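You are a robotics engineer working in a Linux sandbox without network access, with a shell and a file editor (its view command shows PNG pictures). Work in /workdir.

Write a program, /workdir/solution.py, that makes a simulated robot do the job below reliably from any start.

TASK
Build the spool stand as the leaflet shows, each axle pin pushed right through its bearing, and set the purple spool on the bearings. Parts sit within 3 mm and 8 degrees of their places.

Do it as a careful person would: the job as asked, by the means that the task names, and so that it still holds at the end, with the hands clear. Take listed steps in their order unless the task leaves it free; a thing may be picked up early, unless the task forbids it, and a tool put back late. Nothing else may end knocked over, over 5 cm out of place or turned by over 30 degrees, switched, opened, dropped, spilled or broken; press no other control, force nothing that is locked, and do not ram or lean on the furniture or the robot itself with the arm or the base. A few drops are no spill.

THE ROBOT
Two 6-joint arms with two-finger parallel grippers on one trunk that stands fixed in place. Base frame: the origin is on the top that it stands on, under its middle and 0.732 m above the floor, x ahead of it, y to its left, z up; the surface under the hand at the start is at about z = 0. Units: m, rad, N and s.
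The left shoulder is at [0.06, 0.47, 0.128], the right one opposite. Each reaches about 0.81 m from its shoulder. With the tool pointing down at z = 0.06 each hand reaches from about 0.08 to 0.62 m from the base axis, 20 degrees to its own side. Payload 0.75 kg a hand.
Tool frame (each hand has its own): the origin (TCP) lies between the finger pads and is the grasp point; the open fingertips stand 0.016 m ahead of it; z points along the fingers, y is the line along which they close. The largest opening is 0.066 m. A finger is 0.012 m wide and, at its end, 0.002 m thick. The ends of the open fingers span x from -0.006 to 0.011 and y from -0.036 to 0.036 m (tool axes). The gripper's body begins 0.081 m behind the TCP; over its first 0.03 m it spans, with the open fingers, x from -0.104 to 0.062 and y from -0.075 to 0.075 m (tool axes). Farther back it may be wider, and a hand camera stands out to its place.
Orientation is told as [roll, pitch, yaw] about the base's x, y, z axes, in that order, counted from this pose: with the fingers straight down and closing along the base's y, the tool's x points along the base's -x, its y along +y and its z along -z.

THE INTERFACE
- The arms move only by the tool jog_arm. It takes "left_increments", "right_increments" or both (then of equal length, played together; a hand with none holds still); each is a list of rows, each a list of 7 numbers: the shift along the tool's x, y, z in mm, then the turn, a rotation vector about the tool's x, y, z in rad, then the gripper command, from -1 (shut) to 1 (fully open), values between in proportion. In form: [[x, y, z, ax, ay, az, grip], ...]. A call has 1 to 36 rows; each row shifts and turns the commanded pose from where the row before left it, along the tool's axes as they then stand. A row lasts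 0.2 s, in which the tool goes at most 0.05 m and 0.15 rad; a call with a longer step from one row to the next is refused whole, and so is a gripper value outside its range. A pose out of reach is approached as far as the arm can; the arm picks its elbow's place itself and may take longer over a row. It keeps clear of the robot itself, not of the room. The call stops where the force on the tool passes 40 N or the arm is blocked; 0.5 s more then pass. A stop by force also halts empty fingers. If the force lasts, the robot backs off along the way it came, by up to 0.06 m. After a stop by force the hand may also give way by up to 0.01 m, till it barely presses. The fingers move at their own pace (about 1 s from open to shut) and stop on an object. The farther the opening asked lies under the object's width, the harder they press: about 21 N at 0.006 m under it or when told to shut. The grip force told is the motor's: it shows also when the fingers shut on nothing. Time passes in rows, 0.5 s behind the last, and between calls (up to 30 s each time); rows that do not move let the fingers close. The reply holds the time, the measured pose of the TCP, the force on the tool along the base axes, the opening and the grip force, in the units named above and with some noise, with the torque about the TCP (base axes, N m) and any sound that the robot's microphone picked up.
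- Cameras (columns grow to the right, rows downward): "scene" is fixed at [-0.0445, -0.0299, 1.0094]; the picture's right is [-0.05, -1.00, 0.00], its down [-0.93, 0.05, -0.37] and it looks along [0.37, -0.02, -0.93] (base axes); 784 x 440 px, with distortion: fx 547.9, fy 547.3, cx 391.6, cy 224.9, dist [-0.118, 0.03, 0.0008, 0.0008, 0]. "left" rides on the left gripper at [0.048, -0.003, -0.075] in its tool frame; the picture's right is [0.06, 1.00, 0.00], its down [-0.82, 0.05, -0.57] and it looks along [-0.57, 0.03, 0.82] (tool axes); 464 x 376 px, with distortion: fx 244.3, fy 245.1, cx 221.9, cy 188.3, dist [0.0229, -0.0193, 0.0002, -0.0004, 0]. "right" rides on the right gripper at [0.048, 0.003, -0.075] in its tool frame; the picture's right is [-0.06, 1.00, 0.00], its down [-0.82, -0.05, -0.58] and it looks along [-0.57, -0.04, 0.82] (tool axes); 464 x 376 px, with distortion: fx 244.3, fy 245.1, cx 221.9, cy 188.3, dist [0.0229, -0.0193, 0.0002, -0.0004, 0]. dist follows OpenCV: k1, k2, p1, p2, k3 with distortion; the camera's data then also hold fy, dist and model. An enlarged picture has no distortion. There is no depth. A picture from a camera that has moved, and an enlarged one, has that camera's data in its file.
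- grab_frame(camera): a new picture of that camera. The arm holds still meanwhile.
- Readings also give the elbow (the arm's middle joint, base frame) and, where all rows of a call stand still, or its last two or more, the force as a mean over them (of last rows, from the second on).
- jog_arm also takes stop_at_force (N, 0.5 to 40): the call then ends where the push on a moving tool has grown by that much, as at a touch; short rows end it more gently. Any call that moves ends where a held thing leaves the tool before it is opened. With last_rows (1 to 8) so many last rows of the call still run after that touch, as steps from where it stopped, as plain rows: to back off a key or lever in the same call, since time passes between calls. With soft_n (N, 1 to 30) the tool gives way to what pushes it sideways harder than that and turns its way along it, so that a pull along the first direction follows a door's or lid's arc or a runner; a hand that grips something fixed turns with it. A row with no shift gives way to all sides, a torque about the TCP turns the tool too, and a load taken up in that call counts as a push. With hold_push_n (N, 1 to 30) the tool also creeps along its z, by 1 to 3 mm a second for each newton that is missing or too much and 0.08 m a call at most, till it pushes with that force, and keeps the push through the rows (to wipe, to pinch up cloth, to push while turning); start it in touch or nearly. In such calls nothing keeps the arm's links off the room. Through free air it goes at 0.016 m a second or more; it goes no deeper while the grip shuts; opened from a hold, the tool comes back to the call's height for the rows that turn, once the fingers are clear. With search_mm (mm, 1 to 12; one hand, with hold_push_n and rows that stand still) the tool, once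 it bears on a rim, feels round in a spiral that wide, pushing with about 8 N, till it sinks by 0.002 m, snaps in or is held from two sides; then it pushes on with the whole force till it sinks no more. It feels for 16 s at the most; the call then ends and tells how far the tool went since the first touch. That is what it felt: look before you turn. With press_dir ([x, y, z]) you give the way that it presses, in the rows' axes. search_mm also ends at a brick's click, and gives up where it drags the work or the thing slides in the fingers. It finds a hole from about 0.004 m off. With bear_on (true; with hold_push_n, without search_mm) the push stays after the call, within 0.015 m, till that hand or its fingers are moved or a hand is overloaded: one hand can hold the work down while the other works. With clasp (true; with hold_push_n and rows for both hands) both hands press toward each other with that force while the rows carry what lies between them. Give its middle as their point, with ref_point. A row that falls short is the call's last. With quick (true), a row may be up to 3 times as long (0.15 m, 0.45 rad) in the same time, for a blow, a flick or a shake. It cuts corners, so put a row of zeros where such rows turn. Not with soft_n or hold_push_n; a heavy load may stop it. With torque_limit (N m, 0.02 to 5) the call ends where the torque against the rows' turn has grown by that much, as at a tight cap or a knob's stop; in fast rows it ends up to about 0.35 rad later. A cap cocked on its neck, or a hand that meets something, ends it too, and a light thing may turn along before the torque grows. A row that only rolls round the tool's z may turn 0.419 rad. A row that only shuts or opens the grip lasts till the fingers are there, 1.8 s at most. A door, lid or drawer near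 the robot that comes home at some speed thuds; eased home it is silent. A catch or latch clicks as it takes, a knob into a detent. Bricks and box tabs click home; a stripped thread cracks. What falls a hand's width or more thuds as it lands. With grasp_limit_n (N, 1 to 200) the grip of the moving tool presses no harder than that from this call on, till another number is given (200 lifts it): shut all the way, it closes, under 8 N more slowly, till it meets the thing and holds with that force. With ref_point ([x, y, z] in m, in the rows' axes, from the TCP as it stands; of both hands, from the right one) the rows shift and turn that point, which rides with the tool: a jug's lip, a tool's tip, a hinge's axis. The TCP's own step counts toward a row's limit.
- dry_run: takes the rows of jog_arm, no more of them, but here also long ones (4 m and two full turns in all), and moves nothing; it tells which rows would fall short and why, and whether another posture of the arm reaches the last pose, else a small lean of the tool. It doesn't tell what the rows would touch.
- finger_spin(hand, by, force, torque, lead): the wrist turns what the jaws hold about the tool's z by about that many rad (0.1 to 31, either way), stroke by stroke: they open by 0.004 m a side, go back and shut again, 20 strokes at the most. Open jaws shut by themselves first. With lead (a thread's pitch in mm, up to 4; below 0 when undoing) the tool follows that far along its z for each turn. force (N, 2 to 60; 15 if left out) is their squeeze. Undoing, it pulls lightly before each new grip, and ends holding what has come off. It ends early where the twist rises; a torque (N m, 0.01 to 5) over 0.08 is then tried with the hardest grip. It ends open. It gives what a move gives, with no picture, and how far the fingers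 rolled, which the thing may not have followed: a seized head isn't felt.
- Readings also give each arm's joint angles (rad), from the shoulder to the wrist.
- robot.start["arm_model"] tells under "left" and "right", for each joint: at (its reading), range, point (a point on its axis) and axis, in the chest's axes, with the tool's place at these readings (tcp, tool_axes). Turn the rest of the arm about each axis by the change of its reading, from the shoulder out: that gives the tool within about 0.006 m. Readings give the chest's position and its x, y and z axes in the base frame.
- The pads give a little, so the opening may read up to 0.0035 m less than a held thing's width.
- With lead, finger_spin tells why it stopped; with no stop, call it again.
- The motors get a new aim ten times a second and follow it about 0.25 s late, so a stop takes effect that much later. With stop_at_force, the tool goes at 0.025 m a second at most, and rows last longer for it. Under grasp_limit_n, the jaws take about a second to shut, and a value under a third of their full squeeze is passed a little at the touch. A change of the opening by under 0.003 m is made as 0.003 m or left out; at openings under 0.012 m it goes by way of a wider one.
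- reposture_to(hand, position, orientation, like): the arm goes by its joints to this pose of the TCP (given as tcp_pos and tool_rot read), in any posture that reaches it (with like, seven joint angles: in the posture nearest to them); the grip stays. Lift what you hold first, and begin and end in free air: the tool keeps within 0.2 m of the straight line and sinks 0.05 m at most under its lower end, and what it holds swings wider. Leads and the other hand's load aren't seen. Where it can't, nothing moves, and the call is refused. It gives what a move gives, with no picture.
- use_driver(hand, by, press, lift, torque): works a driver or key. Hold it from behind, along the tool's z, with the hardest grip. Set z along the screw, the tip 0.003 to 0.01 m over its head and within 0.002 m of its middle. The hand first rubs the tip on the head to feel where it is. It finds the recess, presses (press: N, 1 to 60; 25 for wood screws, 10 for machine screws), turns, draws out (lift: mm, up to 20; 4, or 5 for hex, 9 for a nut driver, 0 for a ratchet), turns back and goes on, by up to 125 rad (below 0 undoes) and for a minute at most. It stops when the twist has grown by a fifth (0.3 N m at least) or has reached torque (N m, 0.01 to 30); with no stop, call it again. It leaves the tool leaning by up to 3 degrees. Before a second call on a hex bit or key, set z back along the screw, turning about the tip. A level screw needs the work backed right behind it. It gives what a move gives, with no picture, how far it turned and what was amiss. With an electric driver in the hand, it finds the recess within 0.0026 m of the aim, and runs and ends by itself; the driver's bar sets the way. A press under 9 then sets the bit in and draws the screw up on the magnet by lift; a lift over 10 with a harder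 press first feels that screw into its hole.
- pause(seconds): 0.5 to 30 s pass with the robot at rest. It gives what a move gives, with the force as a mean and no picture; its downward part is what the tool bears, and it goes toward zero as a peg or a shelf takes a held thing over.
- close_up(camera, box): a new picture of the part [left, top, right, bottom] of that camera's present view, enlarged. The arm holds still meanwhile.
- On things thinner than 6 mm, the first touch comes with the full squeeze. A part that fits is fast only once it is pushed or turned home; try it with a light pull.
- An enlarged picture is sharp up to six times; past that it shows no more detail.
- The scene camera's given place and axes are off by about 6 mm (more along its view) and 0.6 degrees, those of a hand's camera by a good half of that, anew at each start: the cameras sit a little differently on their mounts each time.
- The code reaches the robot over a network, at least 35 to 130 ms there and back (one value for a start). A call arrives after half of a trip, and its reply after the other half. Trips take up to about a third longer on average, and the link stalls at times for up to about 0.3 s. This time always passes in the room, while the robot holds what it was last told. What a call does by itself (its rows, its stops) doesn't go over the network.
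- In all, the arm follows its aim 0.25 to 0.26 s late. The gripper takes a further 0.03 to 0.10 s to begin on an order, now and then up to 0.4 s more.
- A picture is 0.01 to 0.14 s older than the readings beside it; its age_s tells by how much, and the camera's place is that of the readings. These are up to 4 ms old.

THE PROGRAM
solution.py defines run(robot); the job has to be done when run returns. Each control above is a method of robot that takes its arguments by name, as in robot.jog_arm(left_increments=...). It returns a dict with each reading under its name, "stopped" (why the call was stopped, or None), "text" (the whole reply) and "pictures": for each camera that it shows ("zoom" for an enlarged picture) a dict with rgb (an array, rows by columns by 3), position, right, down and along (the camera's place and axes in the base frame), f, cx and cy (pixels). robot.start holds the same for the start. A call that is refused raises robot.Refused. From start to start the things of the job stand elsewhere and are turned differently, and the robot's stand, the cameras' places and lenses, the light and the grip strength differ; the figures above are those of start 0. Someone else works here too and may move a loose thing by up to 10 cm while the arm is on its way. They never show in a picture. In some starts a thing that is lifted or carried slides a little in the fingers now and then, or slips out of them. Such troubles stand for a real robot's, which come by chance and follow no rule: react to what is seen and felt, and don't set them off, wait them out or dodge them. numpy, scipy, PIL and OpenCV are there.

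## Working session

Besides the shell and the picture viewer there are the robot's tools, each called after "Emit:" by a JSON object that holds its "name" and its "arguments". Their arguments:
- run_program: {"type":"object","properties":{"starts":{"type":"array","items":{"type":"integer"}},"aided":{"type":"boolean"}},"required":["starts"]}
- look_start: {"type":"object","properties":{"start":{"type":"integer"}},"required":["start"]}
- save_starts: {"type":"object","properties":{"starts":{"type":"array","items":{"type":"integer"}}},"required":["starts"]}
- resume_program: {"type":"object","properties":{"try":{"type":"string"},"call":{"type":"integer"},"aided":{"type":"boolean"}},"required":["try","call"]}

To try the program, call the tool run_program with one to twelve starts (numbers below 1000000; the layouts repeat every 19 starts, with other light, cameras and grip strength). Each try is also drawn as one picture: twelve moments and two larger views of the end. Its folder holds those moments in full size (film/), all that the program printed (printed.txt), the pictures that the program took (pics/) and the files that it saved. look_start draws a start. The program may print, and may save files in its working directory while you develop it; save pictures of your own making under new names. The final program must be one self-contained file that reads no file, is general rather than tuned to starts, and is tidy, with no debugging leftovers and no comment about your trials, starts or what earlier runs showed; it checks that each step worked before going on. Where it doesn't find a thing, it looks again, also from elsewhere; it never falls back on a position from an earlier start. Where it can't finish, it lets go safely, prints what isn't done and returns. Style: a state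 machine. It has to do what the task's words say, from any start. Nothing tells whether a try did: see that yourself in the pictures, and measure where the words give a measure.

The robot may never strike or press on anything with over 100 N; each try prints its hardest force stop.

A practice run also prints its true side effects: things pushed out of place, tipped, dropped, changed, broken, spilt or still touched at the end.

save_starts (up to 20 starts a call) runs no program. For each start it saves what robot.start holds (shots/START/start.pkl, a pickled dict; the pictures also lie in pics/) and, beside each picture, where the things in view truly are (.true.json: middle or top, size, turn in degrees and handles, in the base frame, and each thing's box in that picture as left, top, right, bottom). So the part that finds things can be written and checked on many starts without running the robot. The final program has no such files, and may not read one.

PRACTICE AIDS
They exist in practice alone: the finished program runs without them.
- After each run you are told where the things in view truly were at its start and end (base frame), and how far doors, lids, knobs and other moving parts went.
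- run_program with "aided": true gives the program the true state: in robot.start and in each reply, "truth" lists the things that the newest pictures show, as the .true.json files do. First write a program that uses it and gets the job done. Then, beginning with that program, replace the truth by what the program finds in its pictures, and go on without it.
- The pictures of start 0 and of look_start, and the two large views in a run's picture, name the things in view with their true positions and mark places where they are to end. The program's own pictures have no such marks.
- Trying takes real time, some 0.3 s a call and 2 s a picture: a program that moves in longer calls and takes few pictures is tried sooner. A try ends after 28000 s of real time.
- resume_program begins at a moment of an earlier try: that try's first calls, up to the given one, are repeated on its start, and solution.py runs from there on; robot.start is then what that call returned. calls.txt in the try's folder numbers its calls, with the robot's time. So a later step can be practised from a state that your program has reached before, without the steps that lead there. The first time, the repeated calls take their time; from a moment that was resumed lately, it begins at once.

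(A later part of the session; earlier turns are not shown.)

```bash
cd /workdir; sed -n 390,865p dev/src/f_job.py | head -c 29500
```

```text
        for pocket in room.pockets:
            pocket.doubtful = shape is BEARING and not pocket.has_bearing
        raise Trouble("a part is nowhere to be seen")

    def spool_in_the_way(self):
        room, points = self.room, hand_points(46)
        if room.cradle is not None and not room.spool.strays(room.cradle, 30, 20):
            return False
        pockets = [pocket for pocket in room.pockets if not pocket.pin_home]
        poses = [room.stand.place @ pocket.hole @ shift(z=up) @ DOWN for pocket in pockets for up in (3, 30)]
        return (any(room.spool.distance(apply(pose, points)) < 15 for pose in poses)
                or any(not self.fitting(pocket) and self.fitting(pocket, room.spool) for pocket in pockets))

    def choose(self):
        """Decides what comes next in the leaflet's order."""
        room = self.room
        if self.spool_seated:
            return None
        self.pocket = next((pocket for pocket in room.pockets if pocket.doubtful), None)
        if self.pocket:
            return self.check_bearing
        self.overview = self.scene_look()
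        self.watch(self.overview)
        if self.lost:
            self.wanted = self.lost.shape
            return self.search
        empty = [pocket for pocket in room.pockets if not pocket.has_bearing]
        unpinned = [pocket for pocket in room.pockets if not pocket.pin_home]
        if not room.spool or not unpinned:
            self.wanted, self.goal = SPOOL, self.watch_stand
        elif self.spool_in_the_way():
            self.wanted, self.goal = SPOOL, self.park_spool
            if room.cradle is None:
                room.cradle = self.find_cradle(self.nearest_first(room.spool.at)[0])
        elif empty:
            self.wanted, self.goal, self.pocket = BEARING, self.seat_bearing, empty[0]
        else:
            self.wanted, self.goal, self.pocket = PIN, self.hold_stand, unpinned[0]
            if self.pocket.has_pin:
                return self.check_pin
        return self.assign if room.things(self.wanted) else self.search

    def assign(self):
        """Decides which hand takes which thing of the wanted kind, and how."""
        room = self.room
        things = sorted(room.things(self.wanted), key=lambda thing: (thing.failures, norm(thing.at - room.stand.at)))
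        if self.wanted is PIN:
            fitting = self.fitting(self.pocket)
            if fitting is None:
                raise Trouble("no hand can get at the pin's hole")
            self.fitter, self.pin_grip, self.hold = fitting
            for thing in things:
                if not thing.upended and self.ease(self.fitter, thing.place @ self.pin_grip, [thing], 32) > EASES[-1]:
                    self.hand, self.thing = self.fitter, thing
                    return self.locate
            self.goal = self.relay
        for thing in things:
            for hand in self.nearest_first(thing.at)[::(-1) ** thing.failures]:
                if self.pick(hand, grips(thing), [thing], thing.handling[1]) is not None:
                    self.hand, self.thing = hand, thing
                    return self.locate
        room.loose = []
        raise Trouble("no hand can get at the next part")

    def fitting(self, pocket, ignored=None):
        """The hand that pushes in a pocket's pin, its grip, and the other hand's hold on the stand; or None."""
        stand, hole = self.room.stand, self.room.stand.place @ pocket.hole
        hand, holder = self.nearest_first(apply(hole, [0, -100, 0]))
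        for least, grip in itertools.product(EASES, PIN_GRIPS):
            poses = [hole @ back @ grip for back in (shift(), PIN_HOVER, shift(z=30) @ PIN_HOVER, shift(z=30))]
            if all(self.ease(hand, pose, [stand, ignored], 26) >= least for pose in poses):
                taken = cKDTree(np.vstack([apply(pose, hand_points(26)) for pose in poses]))
                for hold in holds(pocket):
                    pose = stand.place @ hold
                    apart = min(taken.query(apply(shift(z=z) @ pose, hand_points(30)))[0].min() for z in (0, 45))
                    free = all(pin.distance(apply(pose, hand_points(1))) > 3 for pin in self.room.fitted())
                    if apart > 24 and free and self.ease(holder, pose, [stand, ignored], 0) >= least:
                        return hand, grip, hold
        return None

    def locate(self):
        """Takes a close look at the chosen thing."""
        hand, thing, room = self.hand, self.thing, self.room
        shape, small = thing.shape, thing.shape is not SPOOL
        for aside in (0, 135, 60):
            look = self.look_from(hand, close_sights(thing, aside))
            if look and small:
                look = look.closer(hand.camera, thing.at, 24)
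            places = look.spot(shape, room.level, 0.4, PERCHES) if look else []
            for place in sorted(filter(lambda place: not room.is_fitted(Thing(shape, place)), places),
                                key=lambda place: norm(place[:3, 3] - thing.at))[:1]:
                fit = (look.find(shape, place, [8, 8, 8, 0.3, 0.3, 0.3], [3, 3, 2, 2, 1.5, 1, 0.7]) if small else
                       look.find(shape, place, resting(place, 6, 6, 0.03, 0.15), SPOOL_REACHES))
                if fit.support > 0.55:
                    strayed, tilt = thing.strays(fit.place, 15, 25), abs(fit.place[2, 1])
                    thing.place = levelled(unrolled(fit.place)) if tilt < 0.1 else unrolled(fit.place) if tilt < 0.95 else fit.place
                    thing.confirmed = True
                    return self.choose if strayed else self.grasp
        room.mistaken += [] if thing.confirmed else [thing]
        self.forget(thing)
        return self.choose

    def forget(self, thing):
        if thing is self.room.spool:
            self.room.spool = None
        else:
            self.room.loose, self.lost = [other for other in self.room.loose if other is not thing], thing

    def grasp(self):
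        """Takes the chosen thing and lifts it."""
        hand, thing = self.hand, self.thing
        width, opening, height = thing.handling
        poses = [thing.place @ self.pin_grip] if self.goal == self.hold_stand else grips(thing)
        grip = self.pick(hand, poses, [thing], opening)
        if grip is None:
            return self.choose
        turned = norm(gap(hand.tip(), grip)[3:]) > rad(35)
        self.travel(hand, shift(z=height) @ grip, opening)
        if turned and (thing.shape is PIN or thing.upended):
            fit = hand.look().closer(hand.camera, thing.at, 20).find(thing.shape, thing.place, [4, 4, 4, 0.05, 0.05, 0.05], [3, 2, 1.5, 1, 0.7], 10)
            if fit.support > 0.6:
                grip, thing.place = (shift(*fit.place[:3, 3] - thing.at) @ pose for pose in (grip, thing.place))
                hand.go(shift(z=height) @ grip)
        self.taken_at = grip
        hand.go(grip, step=8)
        if not hand.settle(grip, [2, 1.5, 2] if thing.shape is SPOOL else [1, 1, 0.9]) and gap(hand.tip(), grip)[2] < -4:
            raise Trouble("the fingers did not get down to the part")
        hand.grip(0)
        if not -2.5 < hand.width - width < 1.5:
            self.forget(thing)
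            raise Trouble(f"the fingers closed to {hand.width:.1f} mm, not to the part's {width:.0f} mm")
        x, _, z = (inv(hand.tip()) @ grip)[:3, 3]
        hand.take(thing, shift(x, 0, z) @ inv(grip) @ thing.place)
        self.room.loose = [other for other in self.room.loose if other is not thing]
        hand.go(shift(z=22) @ grip, step=8, free=False)
        return self.goal

    def let_go(self, hand, opening, rise):
        hand.take(None, None)
        hand.grip(opening)
        hand.go(shift(z=rise) @ hand.tip(), step=12)

    def put_down(self, hand, pose):
        """Sets the held thing down, with the fingertips at that pose."""
        thing, held = hand.thing, hand.held
        self.travel(hand, shift(z=16) @ pose)
        hand.settle(shift(z=16) @ pose, [1.5, 1, 2])
        hand.go(shift(z=-1) @ pose, step=4, free=False)
        thing.place = pose @ held if abs((pose @ held)[2, 1]) > 0.9 else unrolled(pose @ held)
        self.room.loose += [] if thing.shape is SPOOL else [thing]
        self.let_go(hand, thing.handling[1], thing.handling[2] + 3)

    def park_spool(self):
        """Sets the held spool between the chocks, out of the hands' way; till now it may have hidden them."""
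        hand, room = self.hand, self.room
        if room.cradle is None:
            room.cradle = self.find_cradle(hand)
        if room.cradle is None:
            raise Trouble("the chocks for the spool are not to be seen")
        self.see_held_spool(hand, hand.look())
        self.put_down(hand, self.need(hand, settings(room.cradle, hand.held), width=SPOOL_WIDTH))
        room.spool.place = room.cradle
        return self.choose

    def see_held(self, hand, look, sigmas, reaches, hidden_by=()):
        """Measures how the held thing sits in the fingers; tells whether it could."""
        fit = look.find(hand.thing.shape, hand.tip() @ hand.held, sigmas, reaches, hidden_by=hidden_by)
        if fit.support > 0.6:
            hand.held = inv(hand.tip()) @ fit.place
        return fit.support > 0.6

    def see_held_spool(self, hand, look):
        self.see_held(hand, look, [6, 0.7, 6, 0.02, 0.01, 0.02], SPOOL_REACHES)

    def seating(self, hand, held, width):
        """The fingertip pose, in the stand's frame, from which a bearing that is held so drops into the pocket; or None."""
        stand = self.room.stand
        pose = self.pick(hand, (stand.place @ over_walls(pose, width) for pose in settings(self.pocket.seat, held)), [stand], width + 12)
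        return None if pose is None else inv(stand.place) @ pose

    def seat_bearing(self):
        """Lowers the held bearing into its pocket and lets it drop."""
        hand, pocket, room = self.hand, self.pocket, self.room
        if hand.thing.upended:
            look = hand.look()
            hand.enlarge(look, BEARING, hand.tip() @ hand.held, 6)
            self.see_held(hand, look, [2, 2, 2, 0.1, 0.1, 0.1], [3, 2, 1, 1])
        stand, release = room.stand.place, self.seating(hand, hand.held, hand.width)
        if release is None:
            hand.thing.failures += 1
            return self.relay
        hover = shift(z=RAIL_TOP + BEARING_RADIUS + 2 - (release @ hand.held)[2, 3]) @ release
        self.travel(hand, stand @ shift(z=5) @ hover)
        for aside in BEARING_TRIES:
            seen = self.see_stand(hand, hand.look(), hand.load_solids()) @ shift(y=aside)
            if Thing(STAND, stand).strays(seen, 12, 8):
                return self.seat_bearing
            hand.go(seen @ hover)
            hand.settle(seen @ hover, [1.2, 0.5, 1], apply(inv(release), (release @ hand.held)[:3, 3] - [0, 0, 10]), seen[:3, :3])
            hand.go(seen @ release, step=4, free=False)
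            if gap(hand.tip(), seen @ release)[2] > -3.5:
                pocket.doubtful, self.lost = True, Thing(BEARING, seen @ pocket.seat)
                self.let_go(hand, hand.width + 13, 25)
                return self.check_bearing
            hand.go(seen @ shift(z=3) @ hover, step=6, free=False)
        raise Trouble("the bearing does not go into the slot")

    def check_bearing(self):
        """Looks whether a pocket holds a bearing."""
        hand, pocket = self.hand, self.pocket
        seat = self.room.stand.place @ pocket.seat
        if norm((inv(hand.tip()) @ seat)[:3, 3] - [0, 0, 35]) > 10 or hand.tip()[2, 2] > -0.85:
            facings = np.degrees(heading(seat)) + np.array([0, 180, 30, -30, 150, -150])
            self.travel(hand, self.need(hand, sights(seat[:3, 3], facings, LEANS[:7], (38, 60, 100))), OPEN)
        look = hand.look()
        stand = self.see_stand(hand, look)
        hand.enlarge(look, BEARING, stand @ pocket.seat, 14)
        pocket.has_bearing, pocket.doubtful = shows_seated_bearing(look, stand, pocket.seat), False
        if pocket.has_bearing:
            self.lost = None
        return self.choose

    def relay(self):
        """Lays the held thing on the bare board, where and how it can be taken well for fitting."""
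        hand, shape = self.hand, self.hand.thing.shape
        self.goal = self.relay
        for least, point, pose in itertools.product(EASES, self.free_places()[:30], layings(shape, hand.held)):
            pose = shift(*point) @ pose
            if self.ease(hand, pose, width=36) >= least and (
                    shape is BEARING or self.ease(self.fitter, unrolled(pose @ hand.held) @ self.pin_grip, width=32) >= least):
                self.put_down(hand, pose)
                return self.choose
        raise Trouble("no free place to lay the part down")

    def see_pin_and_stand(self, hand):
        """Measures the held pin and the stand in one look; returns the pose of the pin's hole."""
        look = hand.look()
        hand.enlarge(look, PIN, hand.tip() @ hand.held, 8)
        if not self.see_held(hand, look, [1, 3, 2, 0.08, 0.03, 0.02], [3, 2, 1, 1], STAND.placed(self.room.stand.place)[1:]):
            raise Trouble("the pin is not in the fingers as it was taken")
        return self.see_stand(hand, look, hand.load_solids()) @ self.pocket.hole

    def hold_stand(self):
        """The free hand presses the stand onto the board, so that the pin cannot push it along."""
        hand, holder, room = self.hand, self.other(self.hand), self.room
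        stand = room.stand.place
        waits = [stand @ self.pocket.hole @ shift(0, -back, up) @ PIN_HOVER @ inv(hand.held) for back, up in ((15, 15), (0, 10))]
        self.travel(hand, self.need(hand, waits, [room.stand], 24))
        self.station(hand)
        self.travel(holder, self.need(holder, [shift(z=45) @ stand @ self.hold], width=30), 30)
        seen = self.see_stand(holder, holder.look())
        if Thing(STAND, stand).strays(seen, 12, 8):
            self.dismiss_helper()
            return self.put_back
        holder.go(shift(z=25) @ seen @ self.hold, opening=1)
        holder.settle(shift(z=25) @ seen @ self.hold, [2, 1, 2], axes=seen[:3, :3])
        holder.go(shift(z=0.5) @ seen @ self.hold, step=5, free=False)
        self.station(holder)
        holder.bear_down(28)
        if abs(gap(holder.tip(), seen @ self.hold)[2]) > 3.5:
            raise Trouble("the fingertips do not stand on the stand's plate")
        return self.insert_pin

    def dismiss_helper(self):
        helper, self.helper, self.room.helper = self.helper, None, None
        if helper and not helper.thing:
            if helper.load:
                helper.bear_down(0)
            helper.go(shift(z=45) @ helper.tip(), step=8)
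            self.rest(helper)

    def line_up(self, hole, depth, aside):
        """Brings the held pin's tip to a depth in its hole, that far off the axis; returns the hole and the tip's place in it."""
        hand, tip = self.hand, [0, SHAFT_LENGTH, 0]
        aim = hole @ shift(aside[0], depth - SHAFT_LENGTH, aside[1]) @ inv(hand.held)
        hand.go(aim, step=6 if depth < 0 else 1.5, free=depth < 0)
        hand.settle(aim, [0.6, 1.2, 0.6], apply(hand.held, tip), hole[:3, :3], 6 if depth < 0 else 2)
        hole = self.see_pin_and_stand(hand)
        return hole, apply(inv(hole) @ hand.tip() @ hand.held, tip)

    def insert_pin(self):
        """Lines the held pin up with its hole and pushes it in."""
        hand, pocket, room = self.hand, self.pocket, self.room
        self.travel(hand, self.need(hand, [room.stand.place @ pocket.hole @ PIN_HOVER @ inv(hand.held)], [room.stand], 24))
        seen = self.see_pin_and_stand(hand)
        for aside in PIN_TRIES:
            for slack in (0.7, 0.9, 1.1):
                seen, tip = self.line_up(seen, -2.5, aside)
                if norm(tip[::2] - aside) < slack:
                    break
            seen, tip = self.line_up(seen, 3.5, aside)
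            if tip[1] > 2:
                break
        else:
            self.line_up(seen, -4, (0, 0))
            raise Trouble("the pin does not find its hole")
        pin, held = hand.thing, hand.held
        push = hand.line(hand.q, seen @ shift(y=3) @ inv(held), 2)
        if push is None:
            raise Trouble("the hole is out of reach")
        hand.take(None, None)
        pocket.has_pin = True
        hand.follow(push, free=False)
        seen = self.see_stand(hand, hand.look(), PIN.placed(hand.tip() @ held)) @ pocket.hole
        if (inv(seen) @ hand.tip() @ held)[1, 3] < -8:
            hand.go(hand.tip() @ held @ shift(y=-PIN_START) @ inv(held), step=3, free=False)
            hand.take(pin, held)
            pocket.has_pin = False
            raise Trouble("the pin does not go in")
        hand.follow([hand.q], free=False)
        self.let_go(hand, 26, 22)
        self.dismiss_helper()
        return self.check_pin

    def check_pin(self):
        """Measures the gap between the pin's head and the wall."""
        pocket, room = self.pocket, self.room
        hole = room.stand.place @ pocket.hole
        options = ((hand, self.pick(hand, pinches(hole, 2), [room.stand], 46)) for hand in self.nearest_first(hole[:3, 3]))
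        hand, pinch = next((option for option in options if option[1] is not None), (self.hand, None))
        if pinch is None:
            raise Trouble("no hand can get at the pin")
        self.hand = hand
        self.travel(hand, shift(z=24) @ pinch, 46)
        look = hand.look()
        hole = self.see_stand(hand, look) @ pocket.hole
        hand.enlarge(look, PIN, hole @ shift(y=-4), 10)
        fit = max((look.find(PIN_HEAD, hole @ turn(y=rad(roll)), [1, 8, 1, 0.03, 0.2, 0.03], [3, 2, 1, 1], 18)
                   for roll in (0, -15, 15)), key=lambda fit: fit.count)
        off = to_twist(inv(hole) @ fit.place)
        pocket.has_pin = fit.support > 0.6 and norm(off[:3:2]) < 3.5
        pocket.pin_gap = -off[1]
        if not pocket.has_pin:
            self.lost = Thing(PIN, hole)
            raise Trouble("the pin is not in its hole")
        pocket.touches += 1
        if pocket.pin_gap > 1.2:
            if pocket.touches > 6:
                raise Trouble("the pin does not go home")
            return self.press_pin
        pocket.pin_home = True
        return self.choose

    def press_pin(self):
        """Pinches the pin home between its head and the rail, so that the stand is not pushed along."""
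        hand, pocket, room = self.hand, self.pocket, self.room
        hole, opening = room.stand.place @ pocket.hole, min(2 * RAIL_HALF + HEAD_LENGTH + pocket.pin_gap + 10, OPEN)
        pinch = self.need(hand, pinches(hole, pocket.pin_gap), [room.stand], opening)
        hand.go(shift(z=14) @ pinch, step=8, opening=opening)
        hand.go(pinch, step=5)
        hand.settle(pinch, [1.2, 1.5, 0.8], axes=hole[:3, :3])
        hand.grip(0)
        self.let_go(hand, 44, 22)
        return self.check_pin

    def watch_stand(self):
        """The spool hides the stand from the hand that carries it, so the other hand comes to watch from the side."""
        hand, watcher, room = self.hand, self.other(self.hand), self.room
        self.see_held_spool(hand, hand.look())
        seat = room.stand.place @ shift(z=SPOOL_Z)
        release = self.need(hand, settings(seat, hand.held), width=SPOOL_WIDTH)
        taken = cKDTree(np.vstack([apply(shift(z=z) @ release, hand_points(OPEN)) for z in (0, 55)] + SPOOL.placed(seat)))
        facings = np.degrees(heading(seat)) + np.array([45, -45, 135, -135, 30, -30, 150, -150, 60, -60, 120, -120])
        poses = [pose for pose in sights(seat[:3, 3] - [0, 0, 40], facings, (-25, -35, -15), (130, 160, 190), 40)
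                 if (pose[:3, 3] - seat[:3, 3]) @ (watcher.shoulder - hand.shoulder) > 0
                 and taken.query(apply(pose, hand_points(OPEN)))[0].min() > 40]
        self.spool_goal = inv(room.stand.place) @ release @ hand.held
        self.station(hand)
        self.travel(watcher, self.need(watcher, poses), OPEN)
        self.station(watcher)
        expected = Thing(STAND, room.stand.place)
        if expected.strays(self.see_stand(watcher, watcher.look()), 20, 10):
            self.dismiss_helper()
            return self.watch_stand
        return self.set_spool

    def spool_offset(self, spool):
        """The spool's place, as the watching hand sees it, and how far the foot of its flanges is from where it belongs."""
        watcher, look = self.helper, self.helper.look()
        fingers_there = [apply(self.hand.tip(), solid) for solid in hand_solids(self.hand.width)]
        watcher.enlarge(look, STAND, self.room.stand.place, 10)
        watcher.enlarge(look, SPOOL, spool, 10)
        fit = look.find(SPOOL, spool, [6, 6, 6, 0.03, 0.001, 0.03], SPOOL_REACHES, 15, fingers_there)
        if fit.support < 0.55:
            raise Trouble("the spool is not to be seen over the stand")
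        stand = self.see_stand(watcher, look, SPOOL.placed(fit.place) + fingers_there)
        spool = look.camera @ fit.pose
        return spool, apply(unrolled(inv(stand) @ spool), [0, 0, -SPOOL_RADIUS]) - [0, 0, SPOOL_Z - SPOOL_RADIUS]

    def set_spool(self):
        """Lowers the held spool onto the bearings, guided by the watching hand."""
        hand, room = self.hand, self.room

        def aim(height):
            return room.stand.place @ shift(z=height) @ self.spool_goal @ inv(hand.held)

        self.travel(hand, aim(30))
        for _ in range(8):
            spool, (x, y, z) = self.spool_offset(hand.tip() @ hand.held)
            hand.held = inv(hand.tip()) @ spool
            if np.all(np.abs([x, y, z]) < SPOOL_SLACK):
                room.spool.place = spool
                self.let_go(hand, OPEN, 55)
                return self.check_spool
            if abs(x) < 2.5 and abs(y) < 1.5 and z < 18:
                hand.go(aim(-1.5), step=6, free=False)
            else:
                hand.go(aim(13), step=12)
                foot = apply(inv(aim(0)), apply(room.stand.place, [0, 0, SPOOL_Z - SPOOL_RADIUS]))
                hand.settle(aim(13), [1.5, 0.8, 2], foot, room.stand.place[:3, :3])
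        raise Trouble("the spool does not get down to the bearings")

    def check_spool(self):
        self.room.spool.place, offset = self.spool_offset(self.room.spool.place)
        self.spool_seated = np.all(np.abs(offset) < SPOOL_SLACK)
        if not self.spool_seated:
            raise Trouble("the spool does not sit on the bearings")
        self.dismiss_helper()
        return self.choose

    def recover(self):
        """After a trouble: up and away, then another try with what is still held, or a fresh look at everything."""
        hand = self.hand
        if self.thing:
            self.thing.failures += 1
        if hand is None:
            return self.survey
        for each in self.hands:
            each.synced = False
        hand.grip(hand.opening)
        if hand.thing and hand.width < 3:
            self.lose(hand)
        if not hand.thing and hand.opening == 0:
            hand.grip(min(hand.width + 14, OPEN))
        if hand.tip()[2, 3] < TALLEST + 20:
            hand.go(shift(z=25) @ hand.tip(), step=10, free=False)
        self.dismiss_helper()
        if not hand.thing:
            return self.survey
        self.watch(self.scene_look())
        return self.goal if hand.thing.failures % 2 else self.put_back

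    def lose(self, hand):
        """Notes that the fingers are empty; a bearing may have dropped into a pocket."""
        thing = hand.thing
        thing.place = hand.tip() @ hand.held
        for pocket in self.room.pockets:
            near = norm((self.room.stand.place @ pocket.seat)[:3, 3] - thing.at) < 70
            pocket.doubtful |= thing.shape is BEARING and near and not pocket.has_bearing
        self.forget(thing)
        hand.take(None, None)

    def put_back(self):
        """Sets the held thing down where it was taken."""
        self.put_down(self.hand, self.taken_at)
        return self.survey

    def finish(self):
        """Puts back what is still held, takes the hands away and tells what is not done."""
        for hand in self.hands:
            try:
                if hand.thing:
                    self.put_back()
                self.rest(hand)
            except (Trouble, self.refusal) as trouble:
                print(f"The {hand.name} hand stays where it is: {trouble}")
        pockets = self.room.pockets
        missing = [f"{count} {name}" for name, count in (("bearing(s)", sum(not pocket.has_bearing for pocket in pockets)),
                                                         ("pin(s)", sum(not pocket.pin_home for pocket in pockets)),
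                                                         ("spool", int(not self.spool_seated))) if count]
        print("Not done: " + ", ".join(missing) + " not in place." if missing else "The stand is built and the spool is on it.")


def run(robot):
    job = Job(robot)
    job.run(job.survey)
```

```bash
cd /workdir; cat dev/src/e_room.py dev/src/d_hand.py; dev/tr.sh 030_start38 0 110
```

```text
# ---------------------------------------------------------------- what is known of the room

FIXTURE_TOP = BOARD_Z + 8
PARTS_TOP = BOARD_Z + 30
TALLEST = BOARD_Z + 2 * SPOOL_RADIUS
WALL_BESIDE_BOARD = 265.0


class Thing:
    """A thing and where it was last seen."""

    def __init__(self, shape, place):
        self.shape, self.place, self.glimpsed = shape, place, place
        self.failures, self.confirmed = 0, False

    @property
    def at(self):
        return self.place[:3, 3]

    @property
    def middle(self):
        """The middle of its thickest part."""
        return apply(self.place, self.shape.solids[0].mean(0))

    @property
    def upended(self):
        """Whether its axis points up."""
        return abs(self.place[2, 1]) > 0.55

    @property
    def handling(self):
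        """How wide it is between the fingers, how far they open for it, and from how high they come down."""
        if self.shape is BEARING:
            return (2 * BEARING_RADIUS, 36, 20) if self.upended else (BEARING_WIDTH, 24, 22)
        return (HEAD_WIDTH, 32, 22) if self.shape is PIN else (SPOOL_WIDTH, OPEN, 49)

    def distance(self, points):
        return self.shape.distance(apply(inv(self.place), points)).min()

    def coincides(self, other):
        return other.shape is self.shape and norm((other.middle - self.middle)[:2]) < 14

    def strays(self, place, distance, angle):
        """Whether another place differs from its own by more than that."""
        along = self.place[:3, 1] @ place[:3, 1]
        return norm(place[:3, 3] - self.at) > distance or (along if self.shape is PIN else abs(along)) < np.cos(rad(angle))


class Pocket:
    """One of the four places for a bearing and its pin; the poses are in the stand's frame."""

    def __init__(self, x, side):
        self.seat = shift(x, side * RAIL_Y, AXLE_Z)
        self.hole = shift(x, side * WALL_Y, AXLE_Z) @ turn(z=np.pi * (side > 0))
        self.has_bearing = self.doubtful = self.has_pin = self.pin_home = False
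        self.pin_gap, self.touches = 0.0, 0


class Room:
    """The board, the things on it and what the hands have to keep clear of."""

    def __init__(self, shoulders):
        self.columns = [([5, 0], 70, 55, 32)] + [(shoulder[:2], 190, 85, 45) for shoulder in shoulders]
        self.board = self.stand = self.spool = self.cradle = self.helper = None
        self.loose, self.mistaken = [], []
        self.pockets = [Pocket(x, side) for side in (-1, 1) for x in (AXLE_X, -AXLE_X)]

    def level(self, point):
        """The height of the ground at a point; None where no part is looked for, as on the leaflet."""
        x, y, _ = apply(inv(self.board), point)
        if not (-BOARD_X - 150 < x < BOARD_X + 30 and abs(y) < BOARD_Y + 150):
            return None
        return BOARD_Z if abs(x) < BOARD_X and abs(y) < BOARD_Y else 0.0

    def fitted(self):
        """The heads of the pins that are in the stand."""
        return [Thing(PIN, self.stand.place @ pocket.hole) for pocket in self.pockets if pocket.has_pin]

    def things(self, shape=None):
        return [thing for thing in [self.stand, self.spool] + self.loose if thing and shape in (None, thing.shape)]

    def from_wall(self, points):
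        """How near points come to the wall that stands to the right of the board."""
        return np.inf if self.board is None else apply(inv(self.board), points)[:, 1].min() + BOARD_Y + WALL_BESIDE_BOARD

    def clearance(self, points, skip=(), berth=0):
        """How near points come to the robot's post and shoulders, the wall, the leaflet, a helping hand, or a thing and its berth."""
        gaps = [(norm(points[:, :2] - centre, axis=1) - np.where(points[:, 2] < step, foot, shaft)).min()
                for centre, step, foot, shaft in self.columns] + [self.from_wall(points)]
        if self.board is not None:
            x, _, z = apply(inv(self.board), points).T
            gaps.append((BOARD_X + 25 + 0.36 * z - x).min())
        if self.helper is not None:
            gaps.append(self.helper.query(points)[0].min() - 10)
        if not self.spool:
            gaps.append(points[:, 2].min() - TALLEST)
        others = self.things() + (self.fitted() if self.stand not in skip else [])
        return min(gaps + [thing.distance(points) - berth for thing in others if thing not in skip])

    def is_fitted(self, thing):
        return any(thing.coincides(pin) for pin in self.fitted())

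    def note(self, shape, place):
        """Keeps a pin or bearing that was seen, unless it is known already or has proved a mistake before."""
        thing = Thing(shape, place)
        if not any(thing.coincides(other) for other in self.loose + self.fitted() + self.mistaken):
            self.loose.append(thing)


# ---------------------------------------------------------------- hands and their cameras

OFFSET_SIGMAS = np.array([0.03, 0.01, 0.01, 0.06, 0.025, 0.04])


class Hand(Drive):
    """An arm with its camera. It learns how far its joints are from their readings by looking at the stand."""

    def __init__(self, robot, name):
        super().__init__(robot, name)
        self.side = np.sign(self.shoulder[1])
        self.camera = Camera(robot, name)
        self.mount = inv(self.chain.forward(self.q)[0]) @ self.camera.first.pose
        self.tip_in_camera = inv(self.mount) @ FINGERTIP
        self.thing, self.held = None, None
        self.state, self.covariance = np.zeros(9), np.zeros((9, 9))

    def forget_offsets(self):
        self.state[:6], self.body.zero = 0, self.chain.zero
        self.covariance = np.diag(np.r_[OFFSET_SIGMAS, 0, 0, 0] ** 2)

    def expect_stand(self, pose, distance, angle):
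        """Takes the stand to be at a pose, give or take that much."""
        self.state[6:] = pose[0, 3], pose[1, 3], heading(pose)
        self.covariance[6:], self.covariance[:, 6:] = 0, 0
        self.covariance[6:, 6:] = np.diag(np.square([distance, distance, angle]))

    @property
    def stand(self):
        x, y, angle = self.state[6:]
        return shift(x, y, BOARD_Z) @ turn(z=angle)

    def learn(self, look, fit):
        """One Kalman step on the joints' offsets and the stand's place, from a fit of the stand."""
        def seen(state):
            self.state, self.body.zero = state, self.chain.zero - state[:6]
            look.camera = self.tip(look.q) @ inv(self.tip_in_camera)
            return to_twist(inv(fit.pose) @ inv(look.camera) @ self.stand)

        prior = state = self.state
        lever = np.eye(6)
        lever[:3, 3:] = np.cross(np.eye(3), -apply(inv(fit.pose), self.tip_in_camera[:3, 3])).T
        noise = fit.covariance + lever @ np.diag(np.square([0.7] * 3 + [rad(0.3)] * 3)) @ lever.T
        for _ in range(2):
            miss = seen(state)
            jacobian = np.transpose([(seen(state + step) - miss) / 1e-4 for step in np.eye(9) * 1e-4])
            gain = self.covariance @ jacobian.T @ inv(jacobian @ self.covariance @ jacobian.T + noise)
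            state = prior - gain @ (miss + jacobian @ (prior - state))
        seen(state)
        self.covariance = (np.eye(9) - gain @ jacobian) @ self.covariance
        fit.place = look.camera @ fit.pose

    def agree(self, state, covariance):
        """One Kalman step towards the stand's place as the other hand has it; this is what tells the first joint's offset."""
        noise = covariance[6:, 6:] + np.diag(np.square([1.5, 1.5, rad(0.6)]))
        gain = self.covariance[:, 6:] @ inv(self.covariance[6:, 6:] + noise)
        self.state = self.state + gain @ (state[6:] - self.state[6:])
        self.covariance = self.covariance - gain @ self.covariance[6:]
        self.body.zero = self.chain.zero - self.state[:6]

    def look(self):
        view = self.camera.picture()
        q = self.chain.inverse(view.pose @ inv(self.mount), self.q)
        self.q = self.q if q is None else q
        look = Look(view, self.tip() @ inv(self.tip_in_camera),
                    [apply(self.tip_in_camera, solid) for solid in hand_solids(self.width)])
        look.q = self.q
        return look

    def enlarge(self, look, shape, place, margin):
        """Adds to a look an enlarged picture of a thing."""
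        look.views.append(self.camera.enlarged(np.vstack(shape.placed(inv(look.camera) @ place)), margin))

    def find_fingers(self, views):
        """Measures where the fingertips are in the camera's frame; their true outline has the most light round it."""
        shape, expected, sigmas = fingers(self.width), inv(self.mount) @ FINGERTIP, [6, 6, 6, 0.01, 0.01, 0.01]

        def merit(fit):
            points, normals, _ = shape.outline(views[0], fit.pose)
            pixels = views[0].project(apply(fit.pose, points))
            return fit.support - np.mean([view.across(view.colour("dark"), pixels, normals, 6)[:, 8:] for view in views])

        starts = [shift(*unit(expected[:3, 3]) * farther) @ expected for farther in range(-15, 16, 5)]
        fits = [track([view], shape, slide(view, shape, start, 12), sigmas, [5, 4, 3, 2.1, 1, 1], expected=expected)
                for view in views for start in starts]
        fit = max((fit for fit in fits if fit.support > 0.7), key=merit, default=None)
        if fit:
            self.tip_in_camera = track(views, shape, fit.pose, sigmas, [1, 1], expected=expected).pose
        return fit is not None

    def take(self, thing, held):
        """Notes what the fingers hold, and its pose in their frame."""
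        self.thing, self.held = thing, held
        self.load, self.pace = (0.3, 0.5) if thing and thing.shape is SPOOL else (0.0, 1.0)

    def load_solids(self):
        return self.thing.shape.placed(self.tip() @ self.held) if self.thing else []
0 SURVEY None t 0.0
5 find_board 0.6009982 0
5 GET_BEARINGS None t 
7 find stand 0.96 543 at [304.9 27.7 15 3 5.3 -2.9] moved [-13.5 -14.4 6 3 5.3 -2.9]
8 find stand 0.81 1373 at [305.2 27.5 15.9 2.9 5.9 -2.9] moved [0.3 -0.2 1 -0.2 0.5 0.1]
10 find stand 0.98 575 at [321.2 15.4 7.8 -0.8 0.4 -0 ] moved [-1.2 -3.5 -1.2 -0.8 0.4 -0.2]
11 find stand 0.88 1305 at [321.3 15.6 9.2 -0.6 0.4 -0 ] moved [0.1 0.2 1.4 0.2 -0 0 ]
13 find stand 0.92 549 at [322.7 20.3 8.9 0.3 0.2 0.1] moved [0.5 2 -0.1 0.3 0.2 -0 ]
14 find stand 0.88 1429 at [322.7 19.9 9 0.1 -0 0.1] moved [-0.1 -0.4 0.1 -0.1 -0.2 -0 ]
14 fingers True [2.9 -1.1 0.6 0.1 -0.3 -0.3]
14 calibrated right [36 9 -7 -115 -17 -1.] [321 20.5 9 0 0 -0.2]
17 find stand 0.95 639 at [311.7 24 7.8 -2.5 2.3 3.4] moved [-6.7 -18.1 -1.2 -2.5 2.3 3.3]
18 find stand 0.9 1525 at [311.5 24.5 8.7 -1.9 2.7 3.2] moved [-0.2 0.4 0.9 0.6 0.3 -0.2]
20 find stand 0.94 616 at [325.3 32.3 12 0.2 -0.4 0.6] moved [7.8 -2.2 3 0.2 -0.5 0.2]
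21 find stand 0.93 1459 at [325 32.4 12 0.2 -0.3 0.7] moved [-0.2 0.1 0.1 -0 0.2 0.1]
23 find stand 0.91 637 at [307.5 21.6 9 -0.1 0.4 0.9] moved [-3.7 1 0 -0.1 0.4 0 ]
24 find stand 0.91 1410 at [307.5 21.6 9.1 -0.2 0.3 0.9] moved [-0 0 0.1 -0.1 -0.1 -0 ]
24 fingers True [-4.9 1.5 3.7 -0 -0.5 0.2]
24 calibrated left [13 4 -3 -56 1 -22.] [318.8 28.1 9 0 0 0.6]
24 agreed left [24 5 -4 -56 1 -16.] [314.2 24.8 9 0 0 0.3]
24 agreed right [50 10 -8 -116 -17 3.] [314.3 24.3 9 0 0 0.4]
25 SEARCH None t 
27 rack [386.14 239.46 9 ]
29 spot bearing [(381, 265, 20, 0), (381, 313, 20, 0), (382, 169, 20, 0), (382, 216, 20, 0)]
30 LOCATE left t 
33 spot bearing [(383, 171, 20, 0)]
33 find bearing 0.72 108 at [383.5 171.3 20 2 0.8 -0 ] moved [0.1 0.4 -0 2 0.8 -0 ]
33 GRASP left t 
36 settle True [-0.3 0.3 0.1 0.4 0 0.1] q [0.71 0.41 1.64 0.06 1.08 0.75]
37 grip 0 -> 6.7
38 go [0.6 -1.3 0.1 -0.3 -0.2 0 ] w 6.7 [-3.2 2.4 -1.6]
38 SEAT_BEARING left t 67.7
40 find stand 0.98 377 at [312.8 24.2 9.4 0.3 0 0.5] moved [-1.4 -0.4 0.5 0.3 0 0.5]
42 settle True [-0.2 -0.4 -0.1 -0 -0.2 0 ] q [0.99 0.79 0.88 0.06 1.48 1.04]
43 go [-1.3 -0.6 2.5 -0.1 0 0 ] w 6.7 [11.3 -18.5 2.8]
44 grip 20 -> 19.5
45 CHECK_BEARING left t 77.5
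46 find stand 0.99 394 at [314 20.5 9 0.2 -0.2 -1 ] moved [0.9 -3.4 -0 0.2 -0.2 -1.5]
47 shows_seated_bearing True [0 1.]
48 find spool 0.83 25 at [368.8 -215.2 79.1 -0 0 -86.6] moved [1.4 4.4 0.1 -0.1 0 3.4]
48 LOCATE left t 
51 spot bearing [(384, 218, 20, 0)]
51 find bearing 0.69 104 at [384.2 219.7 18.9 1.2 -0.6 -0.1] moved [0.1 1.2 -1.1 1.2 -0.6 -0.1]
51 GRASP left t 
54 settle True [0.8 -0.6 0.6 -0.2 -0.3 -0 ] q [0.63 0.33 1.78 0.06 1.04 0.67]
55 grip 0 -> 6.7
56 go [0.4 0 1.2 -0.3 -0.1 -0.1] w 6.7 [3 -3 -1.5]
56 SEAT_BEARING left t 92.8
58 find stand 0.97 361 at [314.4 21 8.7 0.1 -0.1 -1 ] moved [0.4 0.7 -0.3 0.1 -0.1 -0.1]
60 settle True [0.2 -0.1 0.7 -0.4 0 -0 ] q [1.11 0.65 1.14 0.05 1.36 1.14]
61 go [0 -0.9 2 -0.2 -0 0.1] w 6.7 [-0.2 -0.4 -1.1]
62 grip 20 -> 19.7
63 CHECK_BEARING left t 102.9
64 find stand 1.0 400 at [313.8 16.5 9.2 0.1 -0.1 -0.3] moved [-0.5 -4.4 0.2 0.1 -0.1 0.7]
65 shows_seated_bearing True [0.01 1 ]
70 find_chocks 0.22656369 0
72 find_chocks 0.22656369 0
74 find_chocks 0.22656369 0
74 cradle False
74 LOCATE right t 
76 find spool 1.0 159 at [374.5 -214.9 78 -0.7 0.2 -82.6] moved [1.8 -0.8 -1 -0.6 -0.2 -2.6]
76 GRASP right t 
78 settle True [0.7 0.1 -0.2 0 -0 -0.2] q [0.63 0.18 1.66 0.12 1.32 2.11]
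79 grip 0 -> 49.8
80 go [0.2 0.4 2 0.1 -0.3 -0.1] w 49.8 [-4.3 -2.2 -9 ]
80 PARK_SPOOL right t 131.2
82 find_chocks 0.2742136 0
82 find_chocks 0.2742136 0
82 find_chocks 0.2742136 0
82 cradle False
82 !! Trouble('the chocks for the spool are not to be seen')
82 RECOVER right t 
83 grip 0 -> 49.8
84 PARK_SPOOL right t 
87 find_chocks 0.27860725 0
87 find_chocks 0.27860725 0
87 find_chocks 0.27860725 0
87 cradle False
87 !! Trouble('the chocks for the spool are not to be seen')
87 RECOVER right t 
88 grip 0 -> 49.8
89 PUT_BACK right t 
93 settle True [0.3 0.3 0.4 0 -0.4 -0.2] q [0.62 0.17 1.62 0.12 1.37 2.11]
94 go [0.3 -1 -1 0.1 -0.1 -0.4] w 49.8 [9.9 7.4 4.7]
95 grip 66 -> 65.7
96 SURVEY right t 158.3
102 find_chocks 0.10957646 0
104 find_chocks 0.1190806 0
106 find_chocks 0.1190806 0
106 cradle False
106 LOCATE right t 
108 find spool 1.0 183 at [374.3 -214.7 77.7 -0.4 0.6 -82.4] moved [-0 -0.8 -1.3 -0.6 0.2 -2.4]
108 GRASP right t 
110 settle True [-0.6 -0.5 0.3 -0 0 0.1] q [0.63 0.18 1.66 0.12 1.32 2.11]
```

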